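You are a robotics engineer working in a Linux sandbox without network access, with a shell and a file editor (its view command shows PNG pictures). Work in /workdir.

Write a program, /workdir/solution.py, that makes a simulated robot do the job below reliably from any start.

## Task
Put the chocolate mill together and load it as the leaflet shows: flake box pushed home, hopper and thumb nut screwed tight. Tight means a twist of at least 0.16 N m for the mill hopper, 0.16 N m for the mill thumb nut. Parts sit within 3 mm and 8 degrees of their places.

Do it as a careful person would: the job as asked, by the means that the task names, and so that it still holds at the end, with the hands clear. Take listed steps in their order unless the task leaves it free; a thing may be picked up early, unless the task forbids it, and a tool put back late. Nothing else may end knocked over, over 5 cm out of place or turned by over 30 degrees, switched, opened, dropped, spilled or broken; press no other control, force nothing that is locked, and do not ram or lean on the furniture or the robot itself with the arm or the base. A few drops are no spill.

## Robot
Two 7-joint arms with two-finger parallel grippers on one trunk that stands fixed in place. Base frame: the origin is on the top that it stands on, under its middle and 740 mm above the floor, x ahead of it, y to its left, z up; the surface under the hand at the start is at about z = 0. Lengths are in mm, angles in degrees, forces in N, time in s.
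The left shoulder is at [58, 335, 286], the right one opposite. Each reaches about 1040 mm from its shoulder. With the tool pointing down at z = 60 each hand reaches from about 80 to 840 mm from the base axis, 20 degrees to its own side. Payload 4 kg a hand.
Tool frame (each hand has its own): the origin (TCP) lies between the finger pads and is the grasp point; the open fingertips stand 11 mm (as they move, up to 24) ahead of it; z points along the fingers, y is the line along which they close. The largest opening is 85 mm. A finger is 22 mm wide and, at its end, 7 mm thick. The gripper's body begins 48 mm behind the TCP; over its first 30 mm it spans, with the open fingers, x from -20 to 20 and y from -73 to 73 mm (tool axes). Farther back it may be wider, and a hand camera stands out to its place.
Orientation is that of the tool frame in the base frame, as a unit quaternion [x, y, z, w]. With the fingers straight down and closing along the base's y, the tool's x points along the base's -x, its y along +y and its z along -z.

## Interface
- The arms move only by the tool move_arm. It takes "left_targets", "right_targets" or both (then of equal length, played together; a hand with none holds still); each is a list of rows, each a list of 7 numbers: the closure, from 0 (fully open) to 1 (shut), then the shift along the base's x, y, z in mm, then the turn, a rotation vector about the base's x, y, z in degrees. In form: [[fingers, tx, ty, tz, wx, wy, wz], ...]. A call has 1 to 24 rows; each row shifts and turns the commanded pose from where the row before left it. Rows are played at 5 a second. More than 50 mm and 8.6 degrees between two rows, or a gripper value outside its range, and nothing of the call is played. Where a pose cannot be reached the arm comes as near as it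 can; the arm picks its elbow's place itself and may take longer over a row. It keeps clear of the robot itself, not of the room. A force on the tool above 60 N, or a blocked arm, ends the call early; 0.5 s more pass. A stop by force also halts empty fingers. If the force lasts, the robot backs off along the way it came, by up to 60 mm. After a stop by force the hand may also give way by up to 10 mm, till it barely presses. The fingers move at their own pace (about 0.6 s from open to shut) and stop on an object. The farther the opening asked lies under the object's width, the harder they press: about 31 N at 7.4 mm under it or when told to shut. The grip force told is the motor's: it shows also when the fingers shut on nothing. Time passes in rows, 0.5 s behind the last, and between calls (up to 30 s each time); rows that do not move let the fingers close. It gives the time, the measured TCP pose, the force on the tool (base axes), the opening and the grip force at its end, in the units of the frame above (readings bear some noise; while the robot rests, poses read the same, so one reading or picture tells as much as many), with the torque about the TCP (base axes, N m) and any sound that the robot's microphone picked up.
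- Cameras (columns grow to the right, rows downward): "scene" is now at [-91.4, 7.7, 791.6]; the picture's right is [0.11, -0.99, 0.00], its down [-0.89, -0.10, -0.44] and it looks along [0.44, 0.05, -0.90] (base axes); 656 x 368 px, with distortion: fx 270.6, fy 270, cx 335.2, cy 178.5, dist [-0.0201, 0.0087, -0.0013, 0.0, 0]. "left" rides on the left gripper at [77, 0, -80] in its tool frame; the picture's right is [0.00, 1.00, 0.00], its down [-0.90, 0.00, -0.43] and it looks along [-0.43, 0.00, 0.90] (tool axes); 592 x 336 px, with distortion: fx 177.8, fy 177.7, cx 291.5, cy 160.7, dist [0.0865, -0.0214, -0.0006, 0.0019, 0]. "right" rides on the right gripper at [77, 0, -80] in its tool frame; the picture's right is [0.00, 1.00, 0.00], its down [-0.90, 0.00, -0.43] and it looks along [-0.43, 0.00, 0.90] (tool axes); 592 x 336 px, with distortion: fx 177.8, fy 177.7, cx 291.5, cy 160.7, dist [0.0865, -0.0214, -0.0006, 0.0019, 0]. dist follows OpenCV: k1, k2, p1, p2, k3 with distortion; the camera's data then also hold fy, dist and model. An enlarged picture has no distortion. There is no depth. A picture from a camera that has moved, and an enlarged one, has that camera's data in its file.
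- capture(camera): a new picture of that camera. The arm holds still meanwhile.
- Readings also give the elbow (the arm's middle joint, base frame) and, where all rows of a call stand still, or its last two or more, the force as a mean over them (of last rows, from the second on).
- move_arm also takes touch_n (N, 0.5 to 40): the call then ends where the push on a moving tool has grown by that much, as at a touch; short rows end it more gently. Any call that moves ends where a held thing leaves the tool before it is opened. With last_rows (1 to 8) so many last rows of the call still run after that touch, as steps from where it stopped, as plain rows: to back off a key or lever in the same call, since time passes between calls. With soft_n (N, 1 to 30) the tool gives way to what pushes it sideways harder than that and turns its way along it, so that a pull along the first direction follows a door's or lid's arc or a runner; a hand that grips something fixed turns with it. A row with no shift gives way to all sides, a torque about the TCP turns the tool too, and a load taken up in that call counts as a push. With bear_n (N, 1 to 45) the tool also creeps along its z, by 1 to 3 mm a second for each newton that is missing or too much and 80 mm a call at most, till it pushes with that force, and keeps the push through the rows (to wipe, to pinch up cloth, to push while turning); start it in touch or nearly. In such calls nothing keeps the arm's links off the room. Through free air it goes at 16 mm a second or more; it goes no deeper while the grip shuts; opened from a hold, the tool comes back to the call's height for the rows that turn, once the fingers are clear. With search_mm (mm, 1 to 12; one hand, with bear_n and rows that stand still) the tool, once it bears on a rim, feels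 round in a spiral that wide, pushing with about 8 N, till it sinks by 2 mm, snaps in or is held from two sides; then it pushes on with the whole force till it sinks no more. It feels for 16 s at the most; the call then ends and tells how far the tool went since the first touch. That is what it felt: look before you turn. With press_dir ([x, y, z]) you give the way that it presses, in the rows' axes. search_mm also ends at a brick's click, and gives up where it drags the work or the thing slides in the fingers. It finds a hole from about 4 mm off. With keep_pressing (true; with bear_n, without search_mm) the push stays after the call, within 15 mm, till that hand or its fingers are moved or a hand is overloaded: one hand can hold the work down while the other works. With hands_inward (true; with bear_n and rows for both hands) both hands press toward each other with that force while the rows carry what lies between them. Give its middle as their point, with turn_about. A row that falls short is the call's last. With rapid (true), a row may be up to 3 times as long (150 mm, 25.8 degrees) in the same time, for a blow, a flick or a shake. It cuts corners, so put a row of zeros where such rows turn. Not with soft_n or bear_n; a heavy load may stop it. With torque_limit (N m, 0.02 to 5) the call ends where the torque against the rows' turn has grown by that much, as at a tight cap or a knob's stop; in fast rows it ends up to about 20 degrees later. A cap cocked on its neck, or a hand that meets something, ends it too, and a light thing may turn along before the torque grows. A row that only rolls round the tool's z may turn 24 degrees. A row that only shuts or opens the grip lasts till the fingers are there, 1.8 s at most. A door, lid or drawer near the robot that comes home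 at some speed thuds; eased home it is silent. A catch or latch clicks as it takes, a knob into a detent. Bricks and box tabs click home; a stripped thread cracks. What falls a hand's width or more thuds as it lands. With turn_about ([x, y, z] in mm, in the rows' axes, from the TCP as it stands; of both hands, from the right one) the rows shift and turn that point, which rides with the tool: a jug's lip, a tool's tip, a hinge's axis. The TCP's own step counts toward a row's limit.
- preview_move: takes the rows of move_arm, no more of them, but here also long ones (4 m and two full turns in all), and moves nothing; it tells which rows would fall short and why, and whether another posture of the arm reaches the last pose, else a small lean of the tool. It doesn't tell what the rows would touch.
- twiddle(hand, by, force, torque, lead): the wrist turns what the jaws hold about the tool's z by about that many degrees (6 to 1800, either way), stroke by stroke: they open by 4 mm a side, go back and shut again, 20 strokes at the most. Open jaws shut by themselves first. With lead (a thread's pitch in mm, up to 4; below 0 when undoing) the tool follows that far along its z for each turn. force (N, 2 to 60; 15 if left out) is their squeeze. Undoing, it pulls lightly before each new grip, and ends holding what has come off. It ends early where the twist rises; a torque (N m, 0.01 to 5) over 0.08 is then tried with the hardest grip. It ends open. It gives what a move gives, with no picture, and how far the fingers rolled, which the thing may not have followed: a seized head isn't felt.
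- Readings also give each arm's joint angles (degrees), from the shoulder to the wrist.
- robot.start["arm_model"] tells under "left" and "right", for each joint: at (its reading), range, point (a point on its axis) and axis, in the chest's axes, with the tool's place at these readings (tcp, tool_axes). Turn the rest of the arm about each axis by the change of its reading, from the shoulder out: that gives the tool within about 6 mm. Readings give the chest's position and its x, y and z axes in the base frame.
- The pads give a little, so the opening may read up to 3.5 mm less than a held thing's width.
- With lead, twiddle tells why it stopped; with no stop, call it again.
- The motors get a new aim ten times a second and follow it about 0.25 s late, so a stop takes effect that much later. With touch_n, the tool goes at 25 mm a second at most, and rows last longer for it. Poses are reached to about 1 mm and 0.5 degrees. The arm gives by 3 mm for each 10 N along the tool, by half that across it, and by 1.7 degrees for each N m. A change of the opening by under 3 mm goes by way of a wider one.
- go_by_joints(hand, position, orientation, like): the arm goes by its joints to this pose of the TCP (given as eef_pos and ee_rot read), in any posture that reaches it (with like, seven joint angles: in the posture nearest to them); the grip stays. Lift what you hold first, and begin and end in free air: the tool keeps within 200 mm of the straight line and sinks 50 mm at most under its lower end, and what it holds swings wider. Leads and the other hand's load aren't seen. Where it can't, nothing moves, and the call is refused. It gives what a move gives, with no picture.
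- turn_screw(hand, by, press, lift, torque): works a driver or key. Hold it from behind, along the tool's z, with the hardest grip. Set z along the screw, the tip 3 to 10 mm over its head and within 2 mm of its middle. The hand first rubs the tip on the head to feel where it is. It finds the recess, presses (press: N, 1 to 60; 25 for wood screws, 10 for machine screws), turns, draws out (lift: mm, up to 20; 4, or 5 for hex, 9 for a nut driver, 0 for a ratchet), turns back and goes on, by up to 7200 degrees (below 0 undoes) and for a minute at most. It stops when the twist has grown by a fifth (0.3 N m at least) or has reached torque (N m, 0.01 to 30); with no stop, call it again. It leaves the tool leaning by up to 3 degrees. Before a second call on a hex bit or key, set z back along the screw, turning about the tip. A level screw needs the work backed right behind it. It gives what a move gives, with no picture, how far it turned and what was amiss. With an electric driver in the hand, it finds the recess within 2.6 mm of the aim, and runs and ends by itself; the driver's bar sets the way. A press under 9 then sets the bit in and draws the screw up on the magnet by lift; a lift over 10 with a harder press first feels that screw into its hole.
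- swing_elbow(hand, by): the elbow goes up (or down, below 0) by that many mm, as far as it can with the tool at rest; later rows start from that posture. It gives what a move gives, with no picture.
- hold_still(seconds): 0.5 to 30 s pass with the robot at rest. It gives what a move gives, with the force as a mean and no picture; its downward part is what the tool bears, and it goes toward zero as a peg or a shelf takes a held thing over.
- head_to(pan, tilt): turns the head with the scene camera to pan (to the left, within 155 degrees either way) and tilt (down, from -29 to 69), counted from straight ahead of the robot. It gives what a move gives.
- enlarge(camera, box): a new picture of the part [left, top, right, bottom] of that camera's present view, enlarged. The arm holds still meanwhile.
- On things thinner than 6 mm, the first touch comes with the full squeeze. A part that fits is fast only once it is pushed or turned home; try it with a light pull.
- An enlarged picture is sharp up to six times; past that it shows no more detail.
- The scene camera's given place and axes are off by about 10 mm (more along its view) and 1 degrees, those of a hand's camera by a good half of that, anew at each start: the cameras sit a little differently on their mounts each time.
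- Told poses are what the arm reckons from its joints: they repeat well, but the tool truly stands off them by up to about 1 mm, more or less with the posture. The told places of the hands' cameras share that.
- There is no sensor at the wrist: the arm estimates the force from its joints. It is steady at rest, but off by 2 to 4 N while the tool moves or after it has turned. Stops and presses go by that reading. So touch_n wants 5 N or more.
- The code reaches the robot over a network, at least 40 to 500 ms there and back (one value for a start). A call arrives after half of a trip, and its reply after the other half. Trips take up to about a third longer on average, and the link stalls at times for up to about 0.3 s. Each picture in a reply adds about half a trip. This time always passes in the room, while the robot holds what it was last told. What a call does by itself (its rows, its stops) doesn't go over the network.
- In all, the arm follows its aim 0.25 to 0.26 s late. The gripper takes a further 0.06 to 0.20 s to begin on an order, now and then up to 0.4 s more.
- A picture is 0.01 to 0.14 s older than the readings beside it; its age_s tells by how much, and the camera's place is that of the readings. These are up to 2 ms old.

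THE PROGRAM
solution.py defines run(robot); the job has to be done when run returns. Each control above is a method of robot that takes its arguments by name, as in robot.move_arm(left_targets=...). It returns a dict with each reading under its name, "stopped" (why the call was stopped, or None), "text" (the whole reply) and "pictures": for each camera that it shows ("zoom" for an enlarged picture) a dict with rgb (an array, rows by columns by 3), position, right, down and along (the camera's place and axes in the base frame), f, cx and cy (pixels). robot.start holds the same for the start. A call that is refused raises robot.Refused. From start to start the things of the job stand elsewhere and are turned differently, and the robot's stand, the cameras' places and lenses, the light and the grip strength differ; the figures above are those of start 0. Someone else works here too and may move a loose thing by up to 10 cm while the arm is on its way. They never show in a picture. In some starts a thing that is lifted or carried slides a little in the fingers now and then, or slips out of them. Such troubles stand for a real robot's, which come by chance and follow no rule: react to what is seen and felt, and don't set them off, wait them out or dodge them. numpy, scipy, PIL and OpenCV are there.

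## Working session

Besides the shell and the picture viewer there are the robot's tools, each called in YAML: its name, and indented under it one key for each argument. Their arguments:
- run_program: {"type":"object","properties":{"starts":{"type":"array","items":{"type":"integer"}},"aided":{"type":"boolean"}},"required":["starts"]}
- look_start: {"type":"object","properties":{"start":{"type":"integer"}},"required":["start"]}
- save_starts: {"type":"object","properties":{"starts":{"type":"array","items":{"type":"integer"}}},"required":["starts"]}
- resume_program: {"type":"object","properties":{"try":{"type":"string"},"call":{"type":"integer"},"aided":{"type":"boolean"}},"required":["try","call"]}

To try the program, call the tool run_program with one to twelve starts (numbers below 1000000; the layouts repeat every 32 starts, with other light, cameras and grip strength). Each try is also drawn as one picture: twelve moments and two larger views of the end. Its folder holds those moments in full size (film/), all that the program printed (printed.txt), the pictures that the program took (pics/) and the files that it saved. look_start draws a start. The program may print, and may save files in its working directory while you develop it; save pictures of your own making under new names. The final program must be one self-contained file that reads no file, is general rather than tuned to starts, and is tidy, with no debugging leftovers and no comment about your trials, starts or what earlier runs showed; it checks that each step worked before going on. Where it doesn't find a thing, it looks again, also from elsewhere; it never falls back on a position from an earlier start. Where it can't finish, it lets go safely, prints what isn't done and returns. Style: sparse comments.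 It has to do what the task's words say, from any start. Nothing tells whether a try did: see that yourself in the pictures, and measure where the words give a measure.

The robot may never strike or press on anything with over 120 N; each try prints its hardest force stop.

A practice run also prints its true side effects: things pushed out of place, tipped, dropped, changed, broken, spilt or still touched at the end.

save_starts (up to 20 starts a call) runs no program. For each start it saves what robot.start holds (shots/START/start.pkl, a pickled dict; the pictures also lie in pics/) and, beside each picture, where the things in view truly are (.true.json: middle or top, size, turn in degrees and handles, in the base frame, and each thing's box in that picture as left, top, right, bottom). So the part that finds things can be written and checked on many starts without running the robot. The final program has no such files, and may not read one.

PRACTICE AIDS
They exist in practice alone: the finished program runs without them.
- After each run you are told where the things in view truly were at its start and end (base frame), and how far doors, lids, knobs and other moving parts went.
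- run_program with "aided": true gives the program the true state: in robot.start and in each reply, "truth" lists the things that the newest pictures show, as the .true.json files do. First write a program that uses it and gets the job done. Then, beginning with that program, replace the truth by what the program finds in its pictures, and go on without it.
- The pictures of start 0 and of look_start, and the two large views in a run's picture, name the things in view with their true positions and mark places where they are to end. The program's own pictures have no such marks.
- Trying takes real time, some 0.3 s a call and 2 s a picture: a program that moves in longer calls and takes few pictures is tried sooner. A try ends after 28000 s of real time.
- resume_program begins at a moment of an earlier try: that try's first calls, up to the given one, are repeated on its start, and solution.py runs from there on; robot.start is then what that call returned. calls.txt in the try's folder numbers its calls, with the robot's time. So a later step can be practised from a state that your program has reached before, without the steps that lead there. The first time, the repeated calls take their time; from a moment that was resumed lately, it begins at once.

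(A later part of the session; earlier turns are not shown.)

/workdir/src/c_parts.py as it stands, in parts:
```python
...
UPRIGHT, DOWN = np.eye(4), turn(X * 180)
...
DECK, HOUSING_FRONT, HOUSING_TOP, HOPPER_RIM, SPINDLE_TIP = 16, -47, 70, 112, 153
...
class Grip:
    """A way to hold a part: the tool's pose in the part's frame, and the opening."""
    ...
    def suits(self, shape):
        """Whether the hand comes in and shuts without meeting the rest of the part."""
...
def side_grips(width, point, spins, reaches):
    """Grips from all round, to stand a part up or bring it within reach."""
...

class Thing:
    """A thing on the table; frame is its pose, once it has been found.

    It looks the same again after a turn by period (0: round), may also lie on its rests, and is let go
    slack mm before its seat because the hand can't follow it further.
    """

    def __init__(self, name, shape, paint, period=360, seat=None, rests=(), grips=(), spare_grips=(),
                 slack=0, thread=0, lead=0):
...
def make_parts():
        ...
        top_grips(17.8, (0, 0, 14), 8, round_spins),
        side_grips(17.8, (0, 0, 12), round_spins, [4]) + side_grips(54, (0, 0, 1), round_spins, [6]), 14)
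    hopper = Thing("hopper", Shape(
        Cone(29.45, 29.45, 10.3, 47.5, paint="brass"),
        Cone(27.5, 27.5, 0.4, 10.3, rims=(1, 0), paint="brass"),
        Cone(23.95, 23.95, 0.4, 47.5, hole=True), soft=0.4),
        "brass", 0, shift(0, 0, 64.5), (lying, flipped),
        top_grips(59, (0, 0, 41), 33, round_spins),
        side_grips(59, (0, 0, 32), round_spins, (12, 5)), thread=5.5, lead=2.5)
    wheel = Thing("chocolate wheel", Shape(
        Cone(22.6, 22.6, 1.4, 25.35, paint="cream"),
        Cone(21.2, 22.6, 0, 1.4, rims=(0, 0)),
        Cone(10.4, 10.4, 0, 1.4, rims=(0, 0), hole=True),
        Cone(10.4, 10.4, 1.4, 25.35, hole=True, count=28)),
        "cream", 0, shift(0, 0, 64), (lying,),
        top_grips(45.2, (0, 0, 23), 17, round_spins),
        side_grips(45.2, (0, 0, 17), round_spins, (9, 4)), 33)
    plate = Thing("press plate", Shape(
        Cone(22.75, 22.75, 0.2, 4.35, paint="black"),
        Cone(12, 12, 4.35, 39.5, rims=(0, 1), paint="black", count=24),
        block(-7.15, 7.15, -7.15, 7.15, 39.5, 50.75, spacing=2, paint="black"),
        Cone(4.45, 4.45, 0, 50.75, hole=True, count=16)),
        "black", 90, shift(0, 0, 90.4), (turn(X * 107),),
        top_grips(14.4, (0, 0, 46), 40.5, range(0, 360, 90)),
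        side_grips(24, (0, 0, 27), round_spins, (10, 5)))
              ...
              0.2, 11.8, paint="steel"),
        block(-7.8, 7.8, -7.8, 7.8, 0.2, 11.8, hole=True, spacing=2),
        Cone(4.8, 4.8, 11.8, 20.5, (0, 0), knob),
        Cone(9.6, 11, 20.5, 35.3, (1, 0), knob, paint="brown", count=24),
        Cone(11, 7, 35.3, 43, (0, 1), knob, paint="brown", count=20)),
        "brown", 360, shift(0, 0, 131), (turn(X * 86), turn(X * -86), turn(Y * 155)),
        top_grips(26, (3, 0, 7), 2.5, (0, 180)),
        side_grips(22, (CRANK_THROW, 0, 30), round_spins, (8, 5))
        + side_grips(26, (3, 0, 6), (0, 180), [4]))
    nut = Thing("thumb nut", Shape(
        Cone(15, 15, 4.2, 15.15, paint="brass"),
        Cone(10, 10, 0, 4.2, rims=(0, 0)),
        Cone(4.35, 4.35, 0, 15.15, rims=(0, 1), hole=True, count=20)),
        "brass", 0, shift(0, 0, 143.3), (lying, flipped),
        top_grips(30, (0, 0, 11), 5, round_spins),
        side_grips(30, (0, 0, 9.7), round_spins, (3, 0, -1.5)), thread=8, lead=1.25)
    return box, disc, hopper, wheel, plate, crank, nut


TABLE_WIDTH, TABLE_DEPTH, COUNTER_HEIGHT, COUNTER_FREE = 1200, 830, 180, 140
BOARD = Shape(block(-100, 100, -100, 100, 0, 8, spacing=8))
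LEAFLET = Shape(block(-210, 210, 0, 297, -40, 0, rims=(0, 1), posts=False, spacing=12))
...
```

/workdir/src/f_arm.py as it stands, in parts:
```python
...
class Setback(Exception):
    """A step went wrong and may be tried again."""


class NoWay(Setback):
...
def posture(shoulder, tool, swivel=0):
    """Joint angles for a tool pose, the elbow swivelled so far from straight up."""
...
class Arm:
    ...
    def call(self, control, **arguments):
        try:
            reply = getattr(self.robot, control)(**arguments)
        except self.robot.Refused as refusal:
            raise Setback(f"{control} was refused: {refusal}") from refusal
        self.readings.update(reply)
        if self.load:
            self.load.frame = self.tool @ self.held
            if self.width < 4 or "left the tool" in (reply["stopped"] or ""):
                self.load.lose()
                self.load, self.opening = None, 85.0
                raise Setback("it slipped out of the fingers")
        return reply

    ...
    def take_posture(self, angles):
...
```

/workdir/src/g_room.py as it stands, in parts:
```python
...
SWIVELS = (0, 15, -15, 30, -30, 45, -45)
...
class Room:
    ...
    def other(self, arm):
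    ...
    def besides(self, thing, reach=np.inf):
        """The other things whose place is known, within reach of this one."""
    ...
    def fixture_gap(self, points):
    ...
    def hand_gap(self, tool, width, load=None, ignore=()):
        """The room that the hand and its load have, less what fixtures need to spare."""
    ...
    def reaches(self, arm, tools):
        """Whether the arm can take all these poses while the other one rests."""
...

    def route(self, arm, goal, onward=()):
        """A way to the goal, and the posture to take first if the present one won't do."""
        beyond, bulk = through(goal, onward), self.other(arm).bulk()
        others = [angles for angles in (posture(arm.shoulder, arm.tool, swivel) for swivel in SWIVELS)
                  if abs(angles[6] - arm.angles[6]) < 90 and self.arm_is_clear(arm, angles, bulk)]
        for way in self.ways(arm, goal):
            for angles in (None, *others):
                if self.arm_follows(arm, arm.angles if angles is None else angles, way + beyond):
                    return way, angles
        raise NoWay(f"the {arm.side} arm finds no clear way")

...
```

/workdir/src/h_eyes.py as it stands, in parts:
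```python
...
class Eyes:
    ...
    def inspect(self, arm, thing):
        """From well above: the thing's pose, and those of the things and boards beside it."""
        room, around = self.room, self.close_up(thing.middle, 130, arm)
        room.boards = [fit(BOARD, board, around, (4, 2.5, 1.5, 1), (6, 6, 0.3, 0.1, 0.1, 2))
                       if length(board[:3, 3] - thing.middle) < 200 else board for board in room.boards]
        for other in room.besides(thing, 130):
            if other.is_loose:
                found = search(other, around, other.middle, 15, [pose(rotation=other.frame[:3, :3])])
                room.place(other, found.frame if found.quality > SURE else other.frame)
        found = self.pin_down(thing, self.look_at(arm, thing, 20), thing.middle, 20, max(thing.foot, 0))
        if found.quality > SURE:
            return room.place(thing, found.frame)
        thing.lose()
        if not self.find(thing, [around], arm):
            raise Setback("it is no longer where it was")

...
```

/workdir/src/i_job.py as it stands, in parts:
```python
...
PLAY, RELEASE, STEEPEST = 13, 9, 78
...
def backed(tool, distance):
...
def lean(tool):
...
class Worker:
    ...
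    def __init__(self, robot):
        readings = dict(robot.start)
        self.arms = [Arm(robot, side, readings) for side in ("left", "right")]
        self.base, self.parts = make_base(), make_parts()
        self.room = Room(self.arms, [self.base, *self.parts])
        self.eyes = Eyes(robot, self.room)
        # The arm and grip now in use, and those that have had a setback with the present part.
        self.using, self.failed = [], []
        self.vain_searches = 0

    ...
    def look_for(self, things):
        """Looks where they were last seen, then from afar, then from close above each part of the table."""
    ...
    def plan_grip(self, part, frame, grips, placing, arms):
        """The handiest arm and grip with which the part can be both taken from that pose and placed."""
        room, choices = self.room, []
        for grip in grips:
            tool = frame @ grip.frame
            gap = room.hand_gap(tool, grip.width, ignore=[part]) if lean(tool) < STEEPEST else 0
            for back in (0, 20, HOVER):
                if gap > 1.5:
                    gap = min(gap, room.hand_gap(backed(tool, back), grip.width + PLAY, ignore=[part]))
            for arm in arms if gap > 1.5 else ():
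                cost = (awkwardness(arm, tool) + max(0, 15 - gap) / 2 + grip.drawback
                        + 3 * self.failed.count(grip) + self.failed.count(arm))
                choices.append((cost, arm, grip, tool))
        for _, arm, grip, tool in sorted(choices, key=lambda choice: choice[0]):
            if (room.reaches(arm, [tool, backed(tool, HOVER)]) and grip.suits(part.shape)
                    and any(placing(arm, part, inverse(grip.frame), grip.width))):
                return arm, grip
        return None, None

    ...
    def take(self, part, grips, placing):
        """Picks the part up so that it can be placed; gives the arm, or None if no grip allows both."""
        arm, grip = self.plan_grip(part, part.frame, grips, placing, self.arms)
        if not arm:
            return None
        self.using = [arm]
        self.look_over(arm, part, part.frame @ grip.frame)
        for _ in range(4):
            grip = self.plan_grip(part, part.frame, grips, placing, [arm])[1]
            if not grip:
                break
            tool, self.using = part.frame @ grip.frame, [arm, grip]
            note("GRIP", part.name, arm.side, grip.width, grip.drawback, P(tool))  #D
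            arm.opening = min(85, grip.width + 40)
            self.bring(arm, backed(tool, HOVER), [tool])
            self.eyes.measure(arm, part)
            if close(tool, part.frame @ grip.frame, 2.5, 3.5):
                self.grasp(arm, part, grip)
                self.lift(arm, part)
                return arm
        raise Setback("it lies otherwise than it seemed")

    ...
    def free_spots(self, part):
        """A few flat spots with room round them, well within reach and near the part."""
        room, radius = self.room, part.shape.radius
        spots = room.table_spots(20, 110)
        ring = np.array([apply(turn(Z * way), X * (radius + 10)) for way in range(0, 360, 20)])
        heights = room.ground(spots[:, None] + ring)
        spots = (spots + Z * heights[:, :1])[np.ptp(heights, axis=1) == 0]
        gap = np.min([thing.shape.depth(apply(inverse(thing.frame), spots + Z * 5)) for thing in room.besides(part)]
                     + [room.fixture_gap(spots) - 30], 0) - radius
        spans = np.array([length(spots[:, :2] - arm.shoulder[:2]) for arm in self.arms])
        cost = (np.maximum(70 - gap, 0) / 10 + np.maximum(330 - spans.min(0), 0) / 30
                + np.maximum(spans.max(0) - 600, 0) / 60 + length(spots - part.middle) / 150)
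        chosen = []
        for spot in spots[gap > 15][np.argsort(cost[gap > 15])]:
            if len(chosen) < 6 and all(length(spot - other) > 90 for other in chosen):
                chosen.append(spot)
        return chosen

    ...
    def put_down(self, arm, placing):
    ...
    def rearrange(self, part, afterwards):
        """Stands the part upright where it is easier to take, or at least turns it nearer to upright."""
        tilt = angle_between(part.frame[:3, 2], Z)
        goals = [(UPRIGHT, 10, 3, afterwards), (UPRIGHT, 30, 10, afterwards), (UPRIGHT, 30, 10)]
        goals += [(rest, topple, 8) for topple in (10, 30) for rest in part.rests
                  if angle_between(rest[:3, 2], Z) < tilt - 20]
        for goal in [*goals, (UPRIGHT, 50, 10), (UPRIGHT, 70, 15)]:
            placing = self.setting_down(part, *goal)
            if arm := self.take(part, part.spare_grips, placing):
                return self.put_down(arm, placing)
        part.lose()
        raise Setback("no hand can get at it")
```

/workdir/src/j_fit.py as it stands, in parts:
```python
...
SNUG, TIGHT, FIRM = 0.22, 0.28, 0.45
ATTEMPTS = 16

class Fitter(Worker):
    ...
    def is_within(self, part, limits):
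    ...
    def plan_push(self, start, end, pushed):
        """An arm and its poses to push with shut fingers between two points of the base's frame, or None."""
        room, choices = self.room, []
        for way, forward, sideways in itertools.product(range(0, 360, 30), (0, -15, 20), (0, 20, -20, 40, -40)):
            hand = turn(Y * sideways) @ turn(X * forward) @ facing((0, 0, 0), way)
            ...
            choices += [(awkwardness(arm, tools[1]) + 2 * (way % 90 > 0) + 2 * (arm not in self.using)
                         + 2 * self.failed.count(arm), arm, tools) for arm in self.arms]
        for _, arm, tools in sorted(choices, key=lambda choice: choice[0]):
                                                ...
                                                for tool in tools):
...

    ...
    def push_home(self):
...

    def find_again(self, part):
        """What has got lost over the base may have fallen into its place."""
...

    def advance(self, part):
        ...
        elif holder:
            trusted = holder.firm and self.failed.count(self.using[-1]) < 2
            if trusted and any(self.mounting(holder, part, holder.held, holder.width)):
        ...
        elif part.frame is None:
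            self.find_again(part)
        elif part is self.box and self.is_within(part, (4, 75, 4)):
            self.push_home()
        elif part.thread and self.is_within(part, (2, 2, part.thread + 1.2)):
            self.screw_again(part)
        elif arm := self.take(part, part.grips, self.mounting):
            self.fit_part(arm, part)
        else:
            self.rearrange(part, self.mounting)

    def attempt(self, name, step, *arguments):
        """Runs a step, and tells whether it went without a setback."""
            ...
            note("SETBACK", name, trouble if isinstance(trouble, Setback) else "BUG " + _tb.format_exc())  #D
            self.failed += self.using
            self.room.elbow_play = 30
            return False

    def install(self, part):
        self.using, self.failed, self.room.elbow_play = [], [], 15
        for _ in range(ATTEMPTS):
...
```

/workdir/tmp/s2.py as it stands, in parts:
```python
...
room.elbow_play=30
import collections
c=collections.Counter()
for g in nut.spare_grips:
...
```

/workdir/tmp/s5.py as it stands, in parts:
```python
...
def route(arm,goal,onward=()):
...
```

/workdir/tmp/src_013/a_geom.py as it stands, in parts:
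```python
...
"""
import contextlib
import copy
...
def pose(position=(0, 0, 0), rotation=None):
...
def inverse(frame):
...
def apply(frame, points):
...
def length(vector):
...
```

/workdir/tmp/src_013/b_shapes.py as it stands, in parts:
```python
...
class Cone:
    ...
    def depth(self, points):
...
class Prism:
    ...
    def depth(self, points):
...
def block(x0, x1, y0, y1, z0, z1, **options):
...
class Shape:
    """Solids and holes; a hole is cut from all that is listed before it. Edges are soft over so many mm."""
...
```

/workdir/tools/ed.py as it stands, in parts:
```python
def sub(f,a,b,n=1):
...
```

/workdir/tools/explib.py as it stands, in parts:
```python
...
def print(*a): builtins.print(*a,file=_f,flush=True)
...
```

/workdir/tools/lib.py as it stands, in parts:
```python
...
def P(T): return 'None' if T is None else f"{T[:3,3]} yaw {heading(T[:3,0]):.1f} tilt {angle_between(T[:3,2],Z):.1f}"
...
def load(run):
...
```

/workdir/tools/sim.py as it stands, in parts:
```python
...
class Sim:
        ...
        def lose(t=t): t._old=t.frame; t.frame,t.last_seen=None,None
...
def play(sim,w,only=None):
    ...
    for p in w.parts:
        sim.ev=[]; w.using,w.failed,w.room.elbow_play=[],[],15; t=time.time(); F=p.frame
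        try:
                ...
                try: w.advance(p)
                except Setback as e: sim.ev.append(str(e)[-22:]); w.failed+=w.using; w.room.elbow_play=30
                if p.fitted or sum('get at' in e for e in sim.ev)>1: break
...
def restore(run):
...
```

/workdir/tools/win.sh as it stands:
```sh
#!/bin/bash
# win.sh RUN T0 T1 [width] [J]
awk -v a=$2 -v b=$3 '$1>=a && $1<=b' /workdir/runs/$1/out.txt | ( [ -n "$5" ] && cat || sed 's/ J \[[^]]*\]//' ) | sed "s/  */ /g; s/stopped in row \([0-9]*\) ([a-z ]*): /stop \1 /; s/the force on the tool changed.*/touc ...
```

```bash
cd /workdir && tools/win.sh 015_start11 84 215 150 | grep -v leads; tools/win.sh 015_start14 465 495 250 J
```

```text
 84.2 # 54 l 3 [459.0, 251.7, 71.5] F [-3.3, -2.8, -3.9] Mz 0.30 w 70.30 0.00 
 86.4 # 55 l 8 T [459.6, 252.1, 33.7] F [-1.3, 0.0, -0.5] Mz 0.10 w 70.30 0.00 
 87.2 # 56 l 1 [458.3, 251.6, 34.0] F [-1.0, -0.4, -1.2] Mz 0.04 w 70.30 0.00 
 88.0 # 57 l 1 [459.5, 252.0, 33.8] F [-1.5, -0.4, -0.9] Mz -0.10 w 70.30 0.10 
 89.8 # 58 l 1 [459.4, 251.6, 33.7] F [-0.8, -1.3, -1.4] Mz -0.13 w 57.10 28.50 
 92.4 # 59 l 6 [459.4, 251.5, 118.1] F [-0.2, 0.7, -1.4] Mz 0.08 w 0.00 24.30 ['stop 6 the held thing left the tool; the commanded pose is now the mea
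 92.4 SETBACK flake box it slipped out of the fingers
 94.1 # 60 l 5 [391.5, 251.8, 299.9] F [1.2, 1.6, -2.2] Mz -0.18 w 85.20 0.00 
 94.1 pin flake box [467.93 249.78 0.47] yaw 84.3 tilt 2.0 0.78
 98.8 # 63 l 4 [485.2, 248.4, 168.2] F [0.0, 0.4, -1.6] Mz -0.05 w 85.20 0.10 
 98.8 pin flake box [470.12 249.42 0.89] yaw 84.3 tilt 0.8 0.70
 98.8 GRIP flake box left 57 -0.70 [450.3 251.88 33.46] yaw -5.7 tilt 179.2
 102.0 # 66 l 3 [450.3, 252.3, 83.9] F [1.4, 1.5, -0.9] Mz -0.10 w 85.20 0.00 
 102.0 measure flake box [470.49 249.63 0. ] yaw 84.1 tilt 0.0 [ 0.37 0.21 -0.89 0.82 -0.15 -0.17] 0.72
 103.5 # 68 l 3 [450.0, 252.1, 70.3] F [2.1, -0.2, -0.5] Mz -0.09 w 70.10 0.10 
 105.7 # 69 l 8 T [451.0, 250.7, 32.3] F [-2.4, -0.2, 1.9] Mz 0.21 w 70.10 0.10 
 106.5 # 70 l 1 [450.8, 252.0, 32.8] F [-2.1, -0.3, 1.0] Mz 0.10 w 70.10 0.00 
 108.2 # 71 l 1 [450.8, 251.9, 32.9] F [-2.0, -0.3, 1.0] Mz 0.09 w 57.10 28.70 
 110.2 # 72 l 7 [452.0, 251.4, 116.7] F [-4.3, -0.6, -2.0] Mz -0.06 w 0.00 16.90 ['stop 7 the held thing left the tool; the commanded pose is now the 
 110.2 SETBACK flake box it slipped out of the fingers
 112.3 # 73 l 5 [426.4, 249.1, 298.7] F [-2.0, 0.8, -0.3] Mz -0.01 w 85.20 0.20 
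 112.3 pin flake box [460.79 250.93 1.42] yaw 84.2 tilt 3.7 0.78
 118.6 # 76 l 12 [327.9, 515.8, 693.3] F [-4.3, 2.1, -1.7] Mz -0.42 w 85.20 0.10 
 121.9 # 77 r 12 [603.7, -120.4, 486.1] F [0.3, 0.0, 2.1] Mz 0.05 w 85.20 0.00 
 125.7 # 78 r 12 [451.3, 245.7, 169.4] F [1.3, -0.6, 1.7] Mz 0.14 w 85.20 0.10 
 125.7 pin flake box [463.56 251.14 -0.3 ] yaw 83.4 tilt 0.7 0.63
 125.7 GRIP flake box right 57 -0.26 [485.2 248.43 36.03] yaw -6.6 tilt 169.3
 131.3 # 81 r 12 [464.1, 248.3, 125.2] F [-0.5, -0.5, 2.5] Mz 0.23 w 85.20 0.00 
 134.2 # 82 r 11 [476.6, 249.2, 85.1] F [0.3, 0.9, 1.7] Mz 0.01 w 85.20 0.10 
 134.2 measure flake box [466.98 253.71 0. ] yaw 81.9 tilt 0.0 [ 3.41 2.57 -0.62 -0.28 0.69 -1.54] 0.12
 134.2 pin flake box [503.36 258.65 32.11] yaw -2.1 tilt 177.0 0.45
 134.2 measure flake box [503.53 257.62 36.37] yaw -2.1 tilt 177.2 [ 39.97 6.48 35.76 -134.89 -115.91 2.09] 0.42
 134.2 pin flake box [503.36 258.65 32.11] yaw -2.1 tilt 177.0 0.45
 134.2 SETBACK flake box it is no longer where it was
 138.6 # 84 r 2 [445.9, 252.9, 166.2] F [0.0, 0.1, 0.9] Mz 0.33 w 85.20 0.00 
 138.6 pin flake box [466.07 260.26 1.46] yaw 177.3 tilt 11.4 0.20
 138.6 pin flake box [458.4 320.57 0.59] yaw 84.5 tilt 3.2 0.70
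 138.6 GRIP flake box right 17.40 5.30 [512.67 305.47 34.41] yaw 174.6 tilt 147.9
 145.9 # 88 r 12 [450.4, 279.6, 107.8] F [0.8, 0.2, 1.8] Mz 0.18 w 57.10 0.00 
 148.9 # 89 r 12 [511.9, 278.8, 76.1] F [-0.7, -0.6, 3.5] Mz 0.12 w 57.10 0.00 
 148.9 measure flake box [458.8 319.39 0. ] yaw 84.0 tilt 0.0 [ 0.4 -1.19 -2.66 -2.23 -2.31 -0.57] 0.65
 150.4 # 91 r 3 [509.2, 286.1, 68.6] F [-0.4, 0.5, 3.5] Mz 0.08 w 30.00 0.10 
 152.6 # 92 r 8 T [512.1, 305.3, 33.0] F [-1.2, -2.7, -0.9] Mz 0.06 w 30.00 0.10 
 153.4 # 93 r 1 [511.8, 305.3, 34.4] F [-0.9, -2.4, -1.3] Mz 0.04 w 30.00 0.10 
 154.6 # 94 r 1 [511.7, 305.3, 34.7] F [-0.8, -2.4, -1.2] Mz 0.05 w 17.50 28.50 
 157.0 # 95 r 8 [511.1, 305.2, 147.2] F [-0.1, 0.1, -2.2] Mz 0.03 w 17.50 29.00 
 157.0 SETBACK flake box the right hand can't place it as it holds it
 157.0 SETBACK flake box the right hand can't place it as it holds it
 177.8 # 96 r 12 [358.5, 108.1, 146.0] F [0.8, 0.2, -1.9] Mz -0.02 w 17.50 28.90 
 180.4 # 97 r 10 [298.8, -93.6, 155.2] F [0.0, 0.4, -0.4] Mz -0.01 w 17.50 29.00 
 180.4 load flake box [-0.87 0.48 -0.03 -1. 2.6 1.23] 0.61 (0, 0, 0)
 185.5 # 99 r 21 T [300.6, -93.6, 54.2] F [-0.3, 0.5, -0.9] Mz -0.02 w 17.50 28.80 
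 187.3 # 100 r 6 T [301.4, -93.2, 44.9] F [0.4, 0.0, 1.0] Mz -0.15 w 17.50 29.10 
 188.6 # 101 r 1 [301.4, -93.2, 44.8] F [0.7, 1.0, -0.3] Mz -0.07 w 26.40 0.00 
 190.1 # 102 r 4 [291.4, -71.1, 88.3] F [-0.2, 1.0, -1.5] Mz -0.14 w 26.40 0.00 
 194.1 # 103 r 12 [501.0, -285.1, 495.5] F [0.0, -1.5, -1.7] Mz 0.04 w 26.40 0.10 
 196.0 # 104 r 6 [373.8, -415.0, 692.6] F [0.6, -0.4, -1.5] Mz 0.05 w 26.40 0.10 
 199.9 # 105 l 12 [542.8, 214.7, 443.9] F [-2.3, 2.1, -0.4] Mz -0.21 w 85.20 0.00 
 203.8 # 106 l 12 [317.2, -93.6, 172.7] F [0.9, 3.5, 4.6] Mz -0.10 w 85.20 0.10 
 203.8 pin flake box [351.18 -74.36 8.2 ] yaw -59.3 tilt 0.7 0.83
 203.8 GRIP flake box left 57 -0.26 [328.66 -87.77 43.06] yaw -149.3 tilt 169.3
 206.5 # 109 l 2 [320.2, -93.0, 91.6] F [1.6, 4.1, 4.4] Mz -0.14 w 85.20 0.10 
 206.5 measure flake box [350.74 -75. 8. ] yaw -59.3 tilt 0.0 [-0.44 -0.64 -0.2 -0.38 0.56 0.01] 0.76
 208.0 # 111 l 3 [323.5, -91.2, 80.5] F [-0.3, 3.7, 4.5] Mz -0.11 w 70.30 0.00 
 210.3 # 112 l 8 T [328.4, -88.0, 43.0] F [0.8, 0.0, -0.2] Mz 0.07 w 70.30 0.00 
 211.8 # 113 l 1 [327.7, -88.6, 43.1] F [1.5, 0.2, 0.5] Mz 0.03 w 57.10 28.20 
 213.6 # 114 l 6 [328.1, -88.2, 126.2] F [0.5, 0.1, -2.6] Mz -0.08 w 57.10 29.00 
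 473.0 # 251 go_b l 0 [224.2, -220.5, 162.8] F [-0.9, -0.3, 0.0] Mz -0.15 w 18.00 21.10 J [47, 43, -40, 83, 25, 53, -166] 
 473.0 REPLAN left 80 [ -47.3 42.8 -39.8 83. 25.4 52.9 -165.6]
 478.9 # 252 go_b l 0 [224.2, -220.5, 162.8] F [-1.2, -0.5, -0.2] Mz -0.12 w 18.00 21.10 J [47, 43, -40, 83, 25, 53, -166] 
 478.9 REPLAN left 80 [ -47.3 42.8 -39.8 83. 25.4 52.9 -165.5]
 484.8 # 253 go_b l 0 [224.2, -220.6, 162.8] F [-1.2, -0.7, -0.5] Mz -0.12 w 18.00 20.90 J [47, 43, -40, 83, 25, 53, -166] 
 484.8 REPLAN left 80 [ -47.3 42.8 -39.8 83. 25.4 52.9 -165.5]
 491.2 # 254 go_b l 0 [224.2, -220.5, 162.8] F [-1.4, 0.2, -0.6] Mz -0.08 w 18.00 20.90 J [47, 43, -40, 83, 25, 53, -166] 
 491.2 REPLAN left 80 [ -47.3 42.8 -39.8 83. 25.4 52.9 -165.5]
```

```bash
cd /workdir && cat > tools/tw.py <<'EOF'
import sys,glob,pickle,numpy as np
for d in sorted(glob.glob(f'/workdir/runs/{sys.argv[1]}*')):
    L=[e for e in pickle.load(open(d+'/log.pkl','rb')) if e['kind']=='call']
    print('==',d[-14:]); on=None; s=''
    for e in L:
        r=e['reply']
        if e['name']=='twiddle':
            on='nut' if e['args']['lead']<2 else 'hopper'; h=e['args']['hand']
            s+=f"\n {on} "+' '.join(l[:60] for l in r['text'].split('\n') if l.startswith(('fingers','stopped')))+' |'
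        elif on and e['name']=='move_arm':
            t=[t for t in r.get('truth') or [] if on in t['name']]
            if r[h+'_grasp_force']>5: s+=f" {t[0]['yaw']:.0f}" if t else ' ?'; s+=f"({r[h+'_moment'][2]:.2f},{r[h+'_grip_width']:.1f})" if len(sys.argv)>2 else ''
            else: s+=' o'
            if r[h+'_grip_width']>80: on=None
    print(s)
EOF
python3 tools/tw.py 015
```

```text
== ns/015_start11

 hopper fingers rolled: 695.0 stopped: the twist at the wrist rose to the torque asked for | o 30 30 28 o 28 27 26 26 o o o
 nut fingers rolled: 900.0 |
 nut fingers rolled: 800.0 |
 nut fingers rolled: 464.0 stopped: the twist at the wrist rose to the torque asked for | o -149 -150 -151 -153 -154 -155 -155 -155 -155 -155 o -155 -155 -155 -155 -155 -155 -155 -155 -155 -155 o o o
== ns/015_start12

 hopper fingers rolled: 700.0 stopped: the twist at the wrist rose to the torque asked for | o -2 -3 -5 -6 -8 -8 o o o
 nut fingers rolled: 890.0 |
 nut fingers rolled: 710.0 |
 nut fingers rolled: 516.0 stopped: the twist at the wrist rose to the torque asked for | o 11 11 11 11 11 11 11 11 11 11 o 11 11 11 11 11 11 11 11 10 8 o 8 7 6 5 3 o o o
== ns/015_start13

 hopper fingers rolled: 711.0 stopped: the twist at the wrist rose to the torque asked for | o -45 -46 -48 -48 -48 -49 -49 -50 -52 -53 o o o
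 nut fingers rolled: 880.0 |
 nut fingers rolled: 720.0 |
 nut fingers rolled: 565.0 stopped: the twist at the wrist rose to the torque asked for | o 5 4 3 1 0 -2 -2 o o o
== ns/015_start14

== uns/015_start3

 hopper fingers rolled: 712.0 stopped: the twist at the wrist rose to the torque asked for | o 45 45 45 45 45 45 44 43 42 40 o 40 39 39 o o o
 nut fingers rolled: 870.0 |
 nut fingers rolled: 790.0 |
 nut fingers rolled: 490.0 stopped: the twist at the wrist rose to the torque asked for | o 23 22 20 19 17 16 16 o o o
== uns/015_start7

 hopper fingers rolled: 691.0 stopped: the twist at the wrist rose to the torque asked for | o -178 -179 180 178 177 175 175 o o o
 nut fingers rolled: 870.0 |
 nut fingers rolled: 720.0 |
 nut fingers rolled: 553.0 stopped: the twist at the wrist rose to the torque asked for | o 152 151 149 148 o o o
```

```bash
cd /workdir && cat > tools/tw.py <<'EOF'
import sys,glob,pickle,numpy as np
from scipy.spatial.transform import Rotation as R
for d in sorted(glob.glob(f'/workdir/runs/{sys.argv[1]}*')):
    L=[e for e in pickle.load(open(d+'/log.pkl','rb')) if e['kind']=='call']
    print('==',d[-14:],end=''); on=None; s=''
    for e in L:
        r=e['reply']
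        if e['name']=='twiddle':
            on='nut' if e['args']['lead']<2 else 'hopper'; h=e['args']['hand']; y0=None
            if 'stopped' in r['text']: s+=f"\n {on} "+' '.join(l[:int(sys.argv[2]) if len(sys.argv)>2 else 22] for l in r['text'].split('\n') if l.startswith(('fingers','stopped')))+' |'
        elif on and e['name']=='move_arm':
            t=[t for t in r.get('truth') or [] if on in t['name']]
            x=R.from_quat(r[h+'_ee_rot']).as_matrix()[:,0]; y=np.degrees(np.arctan2(x[1],x[0])); ty=t[0]['yaw'] if t else np.nan
            w=lambda a:(a+180)%360-180
            if r[h+'_grasp_force']>5:
                y0=y0 or (y,ty)
                s+=f" {w(y0[0]-y):.0f}/{w(y0[1]-ty):.0f}/{r[h+'_moment'][2]:.2f}".replace('0.','.')
            else: s+=f" o{r[h+'_moment'][2]:.2f}".replace('0.','.')
            if r[h+'_grip_width']>80: on=None
    print(s)
EOF
python3 tools/tw.py 015; python3 tools/tw.py 014; python3 tools/tw.py 013_start0 300
```

```text
== ns/015_start11
 hopper fingers rolled: 695.0 stopped: the twist at  | o-.14 0/0/-.16 1/0/.16 2/2/.32 o.07 3/2/.06 4/3/.32 5/4/.23 6/4/.80 o-.06 o-.25 o-.24
 nut fingers rolled: 464.0 stopped: the twist at  | o-.18 0/0/-.09 1/1/.18 2/2/.11 4/4/.10 5/5/-.10 7/6/.19 8/6/.17 10/6/.15 11/6/.18 13/6/.14 o-.14 13/6/-.02 14/6/.30 16/6/.25 17/6/.25 19/6/.29 20/6/.27 22/6/.24 24/6/.16 25/6/.00 27/6/.08 o.00 o-.23 o-.22
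== ns/015_start12
 hopper fingers rolled: 700.0 stopped: the twist at  | o-.11 0/0/-.09 1/1/.18 2/3/.19 4/4/.13 5/6/.11 6/6/.51 o-.32 o-.17 o-.25
 nut fingers rolled: 516.0 stopped: the twist at  | o.10 0/0/.06 1/0/.22 3/0/.21 4/0/.23 6/0/.27 8/0/.12 9/0/.15 11/0/-.03 12/0/.13 13/0/-.02 o.01 14/0/-.02 15/0/.11 17/0/.00 18/0/-.01 20/0/.02 21/0/-.11 23/0/-.01 24/0/.22 25/1/.26 27/3/.27 o.01 27/3/.01 28/4/.21 30/5/.32 31/6/.30 33/8/.53 o.03 o-.07 o.10
== ns/015_start13
 hopper fingers rolled: 711.0 stopped: the twist at  | o-.03 0/0/-.05 1/1/.25 2/3/.20 4/3/.16 5/3/.12 7/4/.05 9/4/.10 10/5/.20 11/7/.25 12/8/.64 o.02 o-.12 o-.05
 nut fingers rolled: 565.0 stopped: the twist at  | o-.04 0/0/-.06 1/1/.21 2/2/.15 4/4/.17 5/5/.21 7/7/.18 8/7/.53 o-.06 o-.05 o-.04
== ns/015_start14
== uns/015_start3
 hopper fingers rolled: 712.0 stopped: the twist at  | o.11 0/0/.11 1/0/.28 3/0/.28 5/0/.02 6/0/.04 7/0/.23 9/1/.37 10/2/.37 11/3/.33 13/5/.21 o.00 14/5/-.01 15/6/.29 15/6/.83 o.24 o.07 o.13
 nut fingers rolled: 490.0 stopped: the twist at  | o-.08 0/0/.10 1/1/.29 3/3/.41 4/4/.39 6/6/.35 7/7/.38 8/7/.66 o.00 o-.07 o.01
== uns/015_start7
 hopper fingers rolled: 691.0 stopped: the twist at  | o-.05 0/0/.00 1/1/.04 3/2/.24 4/4/.12 5/5/.13 7/7/.30 8/7/.85 o-.12 o.00 o-.07
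 nut fingers rolled: 553.0 stopped: the twist at  | o-.06 0/0/-.13 1/1/.19 3/3/.29 4/4/.39 o.02 o-.01 o-.04
== uns/014_start1
 hopper fingers rolled: 686.0 stopped: the twist at  | o.02 0/0/.00 1/0/.43 2/0/.36 4/0/.32 5/0/.28 7/0/.23 9/0/.22 10/0/.18 12/0/.05 13/0/.09 o-.04 o-.08 o-.03
 nut fingers rolled: 505.0 stopped: the twist at  | o-.24 0/0/-.15 1/0/-.13 3/0/-.15 4/0/-.29 6/0/-.31 7/0/-.14 9/0/-.23 11/0/-.34 12/0/-.39 13/0/-.32 o-.37 13/0/-.28 15/0/-.11 16/0/.04 17/2/-.04 19/3/.02 20/4/.31 o-.09 o-.16 o-.09
== ns/014_start10
 hopper fingers rolled: 691.0 stopped: the twist at  | o.14 0/0/.06 1/1/.31 3/3/.18 4/4/.25 6/5/.47 7/5/.54 o-.02 o-.04 o-.07
 nut fingers rolled: 515.0 stopped: the twist at  | o.03 0/0/.03 1/1/.29 2/2/.27 4/4/.38 6/5/.32 7/7/.33 8/7/.51 o.08 o-.07 o.16
== uns/014_start3
== uns/014_start4
 hopper fingers rolled: 681.0 stopped: the twist at  | o-.05 0/0/-.09 1/0/.14 3/0/.06 5/0/-.11 6/0/.01 7/1/.33 9/2/.27 10/4/.20 11/4/.63 o.01 o.02 o.03
 nut fingers rolled: 516.0 stopped: the twist at  | o-.09 0/0/-.09 1/1/.24 2/3/.27 4/5/.25 6/6/.22 7/6/.38 o-.07 o-.12 o.12
== uns/014_start6
 hopper fingers rolled: 691.0 stopped: the twist at  | o-.05 0/0/-.09 1/1/.13 3/2/.38 o-.12 o-.20 o-.12
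 nut fingers rolled: 490.0 stopped: the twist at  | o.06 0/0/.03 1/1/.23 3/2/.25 4/4/.25 6/5/.21 7/6/.32 8/6/.30 10/6/.22 11/6/.22 13/6/.31 o-.10 o.08 o.16
== uns/014_start7
 hopper fingers rolled: 692.0 stopped: the twist at  | o.12 0/0/-.01 1/1/.34 3/2/.23 4/2/.15 6/2/.20 7/2/.31 9/4/.35 10/5/.43 11/6/.47 o.13 o.01 o.14
== uns/013_start0
 hopper fingers rolled: 706.0 stopped: the twist at the wrist rose to the torque asked for | o.00 0/0/-.11 1/1/.16 2/2/.17 4/4/.15 5/5/.09 6/6/.57 o-.19 o-.16 o-.15
 nut fingers rolled: 516.0 stopped: the twist at the wrist rose to the torque asked for | o.14 0/0/.19 1/1/.30 3/3/.16 4/4/.28 5/5/.52 7/5/.57 8/5/.62 10/5/.63 11/5/.58 13/5/.51 14/5/.47 16/5/.48 17/5/.35 19/5/.51 21/5/.55 22/5/.38 24/5/.42 25/5/.36 27/5/.24 29/5/.18 30/5/.08 32/5/.03 33/5/.17 35/5/.12 36/5/.25 o.22 o.03 o.13
```

```bash
cd /workdir && cat > tools/moved.py <<'EOF'
import sys,glob,pickle,numpy as np
for d in sorted(sum((glob.glob(f'/workdir/runs/{a}*') for a in sys.argv[1:]),[])):
    try: L=[e for e in pickle.load(open(d+'/log.pkl','rb')) if e['kind'] in('call','start')]
    except Exception: continue
    last={}; near={}; rd={}; s=''
    for e in L:
        r=e['reply']; rd.update(r)
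        for n,c in last.items():
            for h in('left','right'):
                if np.linalg.norm(np.array(rd[h+'_eef_pos'])-c)<75 and rd[h+'_grasp_force']>5: near[n]=True
        for t in r.get('truth') or []:
            c=np.array(t.get('centre') or t.get('top')); n=t['name']
            if n in last and np.linalg.norm(c-last[n])>8 and not near.get(n):
                s+=f"  t{rd['clock']:.0f} {n.split()[-1]} {(c-last[n]).astype(int)} hand {min(np.linalg.norm(np.array(rd[h+'_eef_pos'])-last[n]) for h in('left','right')):.0f};"
            last[n]=c; near[n]=any(np.linalg.norm(np.array(rd[h+'_eef_pos'])-c)<75 and rd[h+'_grasp_force']>5 for h in('left','right'))
    print(d[-12:],s)
EOF
python3 tools/moved.py 010 013 014 015
```

```text
/010_start12 
s/010_start3   t300 plate [ -1 -11   0] hand 89;  t300 plate [ -2 -33   0] hand 89;  t305 plate [ -2 -22   0] hand 155;
s/010_start8   t336 plate [43 54  0] hand 77;
s/010_start9 
s/013_start0 
s/013_start1 
/013_start10   t226 box [ 3 -2 94] hand 183;  t234 box [-49  52  81] hand 181;  t242 box [180 318 392] hand 594;
s/013_start2 
s/013_start5 
s/013_start7 
s/014_start1 
/014_start10   t359 wheel [  0 -52   0] hand 64;
s/014_start3   t92 base [ 7 -4  0] hand 115;  t92 disc [ -9 -81  -8] hand 124;  t325 disc [ 10   1 -14] hand 72;
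s/014_start4   t181 hopper [23  3 -3] hand 79;  t181 hopper [14  2 -2] hand 80;  t183 hopper [47  7  0] hand 152;
s/014_start6   t132 disc [57 45  0] hand 24;
s/014_start7   t100 box [21  9  0] hand 73;  t100 box [29 12  0] hand 84;  t107 box [42 18  0] hand 149;
/015_start11   t134 box [-4 68  0] hand 67;
/015_start12 
/015_start13 
/015_start14 
s/015_start3 
s/015_start7   t320 hopper [-5 40 -6] hand 65;  t320 hopper [-3 17  0] hand 81;  t324 hopper [-5 32  0] hand 166;  t491 wheel [ -2  -4 -79] hand 189;
```

```bash
cd /workdir && cat tools/ed.py && cat > tmp/e.py <<'EOF'
exec(open('tools/ed.py').read())
sub('f_arm','''    """A step went wrong and may be tried again."""

''','''    """A step went wrong and may be tried again; blame is how much that counts against the arm and grip."""

    blame = 1


class Mishap(Setback):
    """A thing has slipped or been moved."""

    blame = 0.4

''')
sub('f_arm','raise Setback("it slipped out','raise Mishap("it slipped out')
sub('h_eyes','raise Setback("it is no longer where it was")','raise Mishap("it is no longer where it was")',0)
sub('i_job','raise Setback("it lies otherwise than','raise Mishap("it lies otherwise than')
sub('a_geom','import contextlib','import collections\nimport contextlib')
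sub('i_job','''        # The arm and grip now in use, and those that have had a setback with the present part.
        self.using, self.failed = [], []''','''        # The arm and grip now in use, and the blame that each has earned with the present part.
        self.using, self.blame = [], collections.Counter()''')
sub('i_job','3 * self.failed.count(grip) + self.failed.count(arm))','3 * self.blame[grip] + self.blame[arm])')
sub('j_fit','2 * self.failed.count(arm)','2 * self.blame[arm]')
sub('j_fit','''            trusted = holder.firm and self.failed.count(self.using[-1]) < 2''','''            trusted = holder.load is part and holder.firm and self.blame[self.using[-1]] < 2''')
sub('j_fit','''            self.failed += self.using
''','''            self.blame.update(dict.fromkeys(self.using, getattr(trouble, "blame", 1)))
''')
sub('j_fit','self.using, self.failed, self.room.elbow_play = [], [], 15','self.using, self.blame, self.room.elbow_play = [], collections.Counter(), 15')
sub('j_fit','''            self.find_again(part)
        elif part is self.box and self.is_within(part, (4, 75, 4)):
            self.push_home()
''','''            self.find_again(part)
        elif lost := [other for other in self.parts if other.frame is None and other.last_seen is not None]:
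            self.look_for(lost)
        elif part is self.box and any(self.rearrange(other, self.mounting) for other in self.obstacles()):
            return
        elif part is self.box and self.is_within(part, (4, 75, 4)):
            self.push_home()
''')
sub('j_fit','''        else:
            self.rearrange(part, self.mounting)
''','''        elif not any(self.rearrange(other, self.mounting) for other in [part, *self.room.besides(part, 100)]
                     if other.is_loose):
            part.lose()
            raise Setback("no hand can get at it")
''')
sub('j_fit','''    def find_again(self, part):''','''    def obstacles(self):
        """The parts that lie where the box has to pass."""
        return [part for part in self.room.besides(self.box) if part.is_loose
                and PASSAGE.depth(apply(inverse(self.base.frame) @ part.frame, part.shape.skin)).min() < 0]

    def find_again(self, part):''')
sub('j_fit','ATTEMPTS = 16','ATTEMPTS = 24')
sub('i_job','''        """Stands the part upright where it is easier to take, or at least turns it nearer to upright."""''','''        """Stands the part up where it is easier to take, or turns it nearer to upright; tells whether it could."""''')
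sub('i_job','''                return self.put_down(arm, placing)
        part.lose()
        raise Setback("no hand can get at it")
''','''                self.put_down(arm, placing)
                return True
        return False
''')
sub('i_job','''                     + [room.fixture_gap(spots) - 30], 0) - radius''','''                     + [room.fixture_gap(spots) - 30, PASSAGE.depth(apply(inverse(self.base.frame), spots + Z * 30))], 0)
        gap = gap - radius''')
sub('c_parts','''BOARD = Shape(''','''PASSAGE = Shape(block(-34, 34, -156, -45, DECK - 1, 80, spacing=30), block(-55, 55, -145, -45, 26, 80, spacing=30))
BOARD = Shape(''')
sub('g_room','''    def route(self, arm, goal, onward=()):''','''    def route(self, arm, goal, onward, swivels):''')
sub('g_room','for swivel in SWIVELS)\n                  if abs(angles[6]','for swivel in swivels)\n                  if abs(angles[6]')
sub('g_room','''        for _ in range(4):
            way, angles = self.route(arm, goal, onward)
            if angles is not None:
                arm.take_posture(angles)
''','''        swivels = SWIVELS
        for _ in range(5):
            way, angles = self.route(arm, goal, onward, swivels)
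            if angles is not None:
                swivels = [swivel for swivel in swivels if length(posture(arm.shoulder, arm.tool, swivel) - angles) > 1]
                arm.take_posture(angles)
''')
EOF
python3 tmp/e.py && sed -i 's/w.using,w.failed,w.room.elbow_play=\[\],\[\],15/w.using,w.blame,w.room.elbow_play=[],collections.Counter(),15/; s/w.failed+=w.using/w.blame.update(dict.fromkeys(w.using,e.blame))/' tools/sim.py && grep -n "failed" src/* tools/*.py tmp/s?.py; cat tools/lib.py | head -30
```

```text
def sub(f,a,b,n=1):
    f='/workdir/src/'+f if '/' not in f else f
    s=open(f).read(); assert a in s,(f,a); open(f,'w').write(s.replace(a,b) if n==0 else s.replace(a,b,n))
def cut(f,a,b,new):
    f='/workdir/src/'+f if '/' not in f else f
    s=open(f).read(); i=s.index(a); j=len(s) if b is None else s.index(b,i+1); open(f,'w').write(s[:i]+new+s[j:])
import pickle,sys,glob,json,time,os
sys.path.insert(0,'/workdir/tools')
from mont import *
for _f in sorted(glob.glob('/workdir/src/*.py')): exec(compile(open(_f).read(),_f,'exec'))
np.set_printoptions(precision=2,suppress=True,linewidth=170)
def draw(view,items,k=1,col=(0,255,255),d0=0.4):
    im=cv2.resize(view.rgb,None,fx=k,fy=k,interpolation=cv2.INTER_CUBIC)
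    for sh,T in items:
        p,d=sh.edges(apply(inverse(T),view.frame[:3,3]))
        ok=view.covers(apply(T,p)); p,d=p[ok],d[ok]
        a=(view.project(apply(T,p-d0*d))+0.5)*k-0.5;b=(view.project(apply(T,p+d0*d))+0.5)*k-0.5
        for u,v in zip(a,b): cv2.line(im,tuple((u*16).astype(int).tolist()),tuple((v*16).astype(int).tolist()),col,1,cv2.LINE_AA,4)
    return Image.fromarray(im)
def shot(s):
    st=pickle.load(open(f'/workdir/shots/{s}/start.pkl','rb')); d={}
    for f in glob.glob(f'/workdir/shots/{s}/pics/*.true.json'):
        for t in json.load(open(f))['things']: d[t['name']]=t
    return st,d
TRUE={'base':'chocolate mill base','flake box':'mill flake box','grating disc':'grating disc','hopper':'mill hopper','chocolate wheel':'white chocolate wheel','press plate':'mill press plate','crank':'mill crank','thumb nut':'mill thumb nut'}
def true_frame(th,t): return pose(t['centre'])@turn(Z*t['yaw'])@pose(-th.shape.middle)
class Fake:
    class Refused(Exception): pass
    def __init__(s,st): s.start=st
def world(st):
    r=Fake(st); rd=dict(st); arms=[Arm(r,h,rd) for h in('left','right')]; room=Room(arms,[make_base(),*make_parts()]); return room,Eyes(r,room)
QUIET=False
def note(*a):
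    if not QUIET: print(*(f'{v:.2f}' if isinstance(v,float) else v for v in a))
def P(T): return 'None' if T is None else f"{T[:3,3]} yaw {heading(T[:3,0]):.1f} tilt {angle_between(T[:3,2],Z):.1f}"
def keep(*a,**k): passTraceback (most recent call last):
  File "/workdir/tmp/e.py", line 2, in <module>
    sub('f_arm','''    """A step went wrong and may be tried again."""
    ~~~^^^^^^^^^^^^^^^^^^^^^^^^^^^^^^^^^^^^^^^^^^^^^^^^^^^^^^^^^^^^^^^
    
    
    ...<9 lines>...
    
    
    ''')
    ^^^^
  File "<string>", line 3, in sub
FileNotFoundError: [Errno 2] No such file or directory: '/workdir/src/f_arm'
```

```bash
cd /workdir && sed -i "s#f='/workdir/src/'+f if#f='/workdir/src/'+f.removesuffix('.py')+'.py' if#" tools/ed.py && python3 tmp/e.py && sed -i 's/w.using,w.failed,w.room.elbow_play=\[\],\[\],15/w.using,w.blame,w.room.elbow_play=[],collections.Counter(),15/; s/w.failed+=w.using/w.blame.update(dict.fromkeys(w.using,e.blame))/' tools/sim.py && grep -n "failed" src/* tools/*.py tmp/s?.py
export OMP_NUM_THREADS=1
python3 tools/replay.py 015_start14 40 | tail -1
cat > tmp/s6.py <<'EOF'
exec(open('/workdir/tools/sim.py').read())
sim,w=restore(sys.argv[1]); sim.ev=[]
print([(t.name,P(t.frame)) for t in w.room.things])
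print([p.name for p in w.obstacles()])
t=time.time(); print(play(sim,w),time.time()-t)
EOF
python3 tmp/s6.py 015_start14
```

```text
stopped at 39 [685, 500, 745] [0. 1. 0.] [(array([ 259.1, -343.1]), 80.4), (array([397.4, 200. ]), 87.4)]
[('base', '[262.38 -87.02   0.  ] yaw -15.0 tilt 0.0'), ('flake box', '[364.99 281.22   5.69] yaw -90.2 tilt 1.8'), ('grating disc', 'None'), ('hopper', 'None'), ('chocolate wheel', 'None'), ('press plate', 'None'), ('crank', 'None'), ('thumb nut', 'None')]
[]Traceback (most recent call last):
  File "/workdir/tmp/s6.py", line 5, in <module>
    t=time.time(); print(play(sim,w),time.time()-t)
                         ~~~~^^^^^^^
  File "<string>", line 71, in play
  File "/workdir/src/j_fit.py", line 242, in advance
    self.find_again(part)
    ~~~~~~~~~~~~~~~^^^^^^
  File "/workdir/src/j_fit.py", line 228, in find_again
    self.look_for([part])
    ~~~~~~~~~~~~~^^^^^^^^
  File "<string>", line 43, in lf
AttributeError: 'Thing' object has no attribute '_old'
```

```bash
cd /workdir && export OMP_NUM_THREADS=1
python3 tools/replay.py 015_start14 49 | tail -1;python3 tmp/s6.py 015_start14
```

```text
stopped at 48 [685, 500, 745] [0. 1. 0.] [(array([ 259.1, -343.1]), 80.4), (array([397.4, 200. ]), 87.4)]
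[('base', '[262.38 -87.02   0.  ] yaw -15.0 tilt 0.0'), ('flake box', '[364.99 281.22   5.69] yaw -90.2 tilt 1.8'), ('grating disc', '[411.49 -85.8    2.42] yaw 0.0 tilt 0.7'), ('hopper', '[472.66 155.61   7.84] yaw -0.0 tilt 0.4'), ('chocolate wheel', '[ 418.43 -398.32    5.75] yaw -0.2 tilt 1.0'), ('press plate', '[ 254.16 -388.06    8.62] yaw 61.4 tilt 0.3'), ('crank', '[ 259.52 -228.26   15.68] yaw -6.1 tilt 87.5'), ('thumb nut', '[ 461.15 -307.      2.58] yaw -0.0 tilt 0.6')]
['crank']
['plate0: stage', 'crank87: no hand can get at itx2, FAIL [ 259.52 -228.26   15.68] yaw -6.1 tilt 87.5'] 8.81279468536377
```

```bash
cd /workdir && cat > tmp/e.py <<'EOF'
exec(open('tools/ed.py').read())
sub('c_parts','''class Thing:''','''def end_grips(width, point, spins, reach):
    """Grips that close along the part's z, to move it while it lies on its side."""
    return [Grip(width, point, spin, 0, reach, roll, 4) for spin in spins for roll in (-90, 90)]


class Thing:''')
sub('c_parts','side_grips(59, (0, 0, 32), round_spins, (12, 5)), thread','side_grips(59, (0, 0, 32), round_spins, (12, 5)) + end_grips(47, (0, 0, 24), round_spins, -16),\n        thread')
sub('c_parts','side_grips(45.2, (0, 0, 17), round_spins, (9, 4)), 33)','side_grips(45.2, (0, 0, 17), round_spins, (9, 4)) + end_grips(25.4, (0, 0, 12.7), round_spins, -6), 33)')
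sub('c_parts','+ side_grips(26, (3, 0, 6), (0, 180), [4]))','+ side_grips(26, (3, 0, 6), (0, 180), [4])\n        + end_grips(11.6, (33, 0, 6), (-20, 0, 20, 160, 180, 200), 5))')
sub('c_parts','side_grips(30, (0, 0, 9.7), round_spins, (3, 0, -1.5)), thread','side_grips(30, (0, 0, 9.7), round_spins, (3, 0, -1.5)) + end_grips(15.2, (0, 0, 7.6), round_spins, 3),\n        thread')
sub('i_job','''        for goal in [*goals, (UPRIGHT, 50''','''        if any(length((spot - part.middle)[:2]) > 50 for spot in self.free_spots(part)[:1]):
            goals.append((pose(rotation=part.frame[:3, :3]), 0, 8))
        for goal in [*goals, (UPRIGHT, 50''')
EOF
python3 tmp/e.py; export OMP_NUM_THREADS=1; python3 tmp/s6.py 015_start14 | tail -2; cat tmp/s4.py
```

```text
['crank']
['plate0: stage', 'crank87: no hand can get at itx2, FAIL [ 259.52 -228.26   15.68] yaw -6.1 tilt 87.5'] 8.828378200531006
exec(open('/workdir/tools/sim.py').read())
fallen=float(sys.argv[1])
for k in map(int,sys.argv[2:]):
    t=time.time(); sim,w=scene(k%16,np.random.default_rng(k),fallen); print(k,play(sim,w),sim.rows,round(time.time()-t),flush=True)
```

```bash
cd /workdir && cat > tmp/s7.py <<'EOF'
exec(open('/workdir/tools/sim.py').read())
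sim,w=restore(sys.argv[1]); sim.ev=[]; part=w.crank; room=w.room
for grip in part.spare_grips[-12:]:
    tool=part.frame@grip.frame
    print(round(lean(tool)),grip.suits(part.shape),room.hand_gap(tool,grip.width,ignore=[part]),[room.hand_gap(backed(tool,b),grip.width+PLAY,ignore=[part]) for b in (0,20,50)],[room.reaches(a,[tool]) for a in w.arms],tool[:3,3])
print(w.free_spots(part))
EOF
export OMP_NUM_THREADS=1; python3 tmp/s7.py 015_start14
```

```text
166 True -1.0 [-1.0, -1.0, -1.0] [False, False] [ 297.67 -225.49   -6.48]
14 True 6.561458430752438 [-1.0, np.float64(11.11212864354901), np.float64(38.91100819952804)] [True, False] [ 287.98 -226.1    31.58]
174 True -1.0 [-1.0, -1.0, -1.0] [False, False] [ 290.91 -224.71   -6.97]
6 True 6.693770187818686 [-1.0, np.float64(12.871950596156275), np.float64(34.886542235451486)] [True, True] [ 294.74 -226.88   32.07]
154 True -1.0 [-1.0, -1.0, -1.0] [False, False] [ 284.38 -224.07   -5.1 ]
26 True 6.265226117469439 [-1.0, np.float64(10.036055715845205), np.float64(33.579421801839075)] [True, True] [ 301.27 -227.53   30.2 ]
14 True 6.561458430752438 [-1.0, np.float64(11.112128643549013), np.float64(38.91100819952804)] [True, False] [ 287.98 -226.1    31.58]
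166 True -1.0 [-1.0, -1.0, -1.0] [False, False] [ 297.67 -225.49   -6.48]
6 True 6.693770187818686 [-1.0, np.float64(12.871950596156282), np.float64(34.886542235451486)] [True, True] [ 294.74 -226.88   32.07]
174 True -1.0 [-1.0, -1.0, -1.0] [False, False] [ 290.91 -224.71   -6.97]
26 True 6.265226117469396 [-1.0, np.float64(10.036055715845212), np.float64(33.57942180183907)] [True, True] [ 301.27 -227.53   30.2 ]
154 True -1.0 [-1.0, -1.0, -1.0] [False, False] [ 284.38 -224.07   -5.1 ]
[array([ 400., -200.,    0.]), array([380.,  40.,   0.]), array([220., 120.,   0.]), array([580., 260.,   0.]), array([280.,  40.,   0.]), array([ 340., -520.,    0.])]
```

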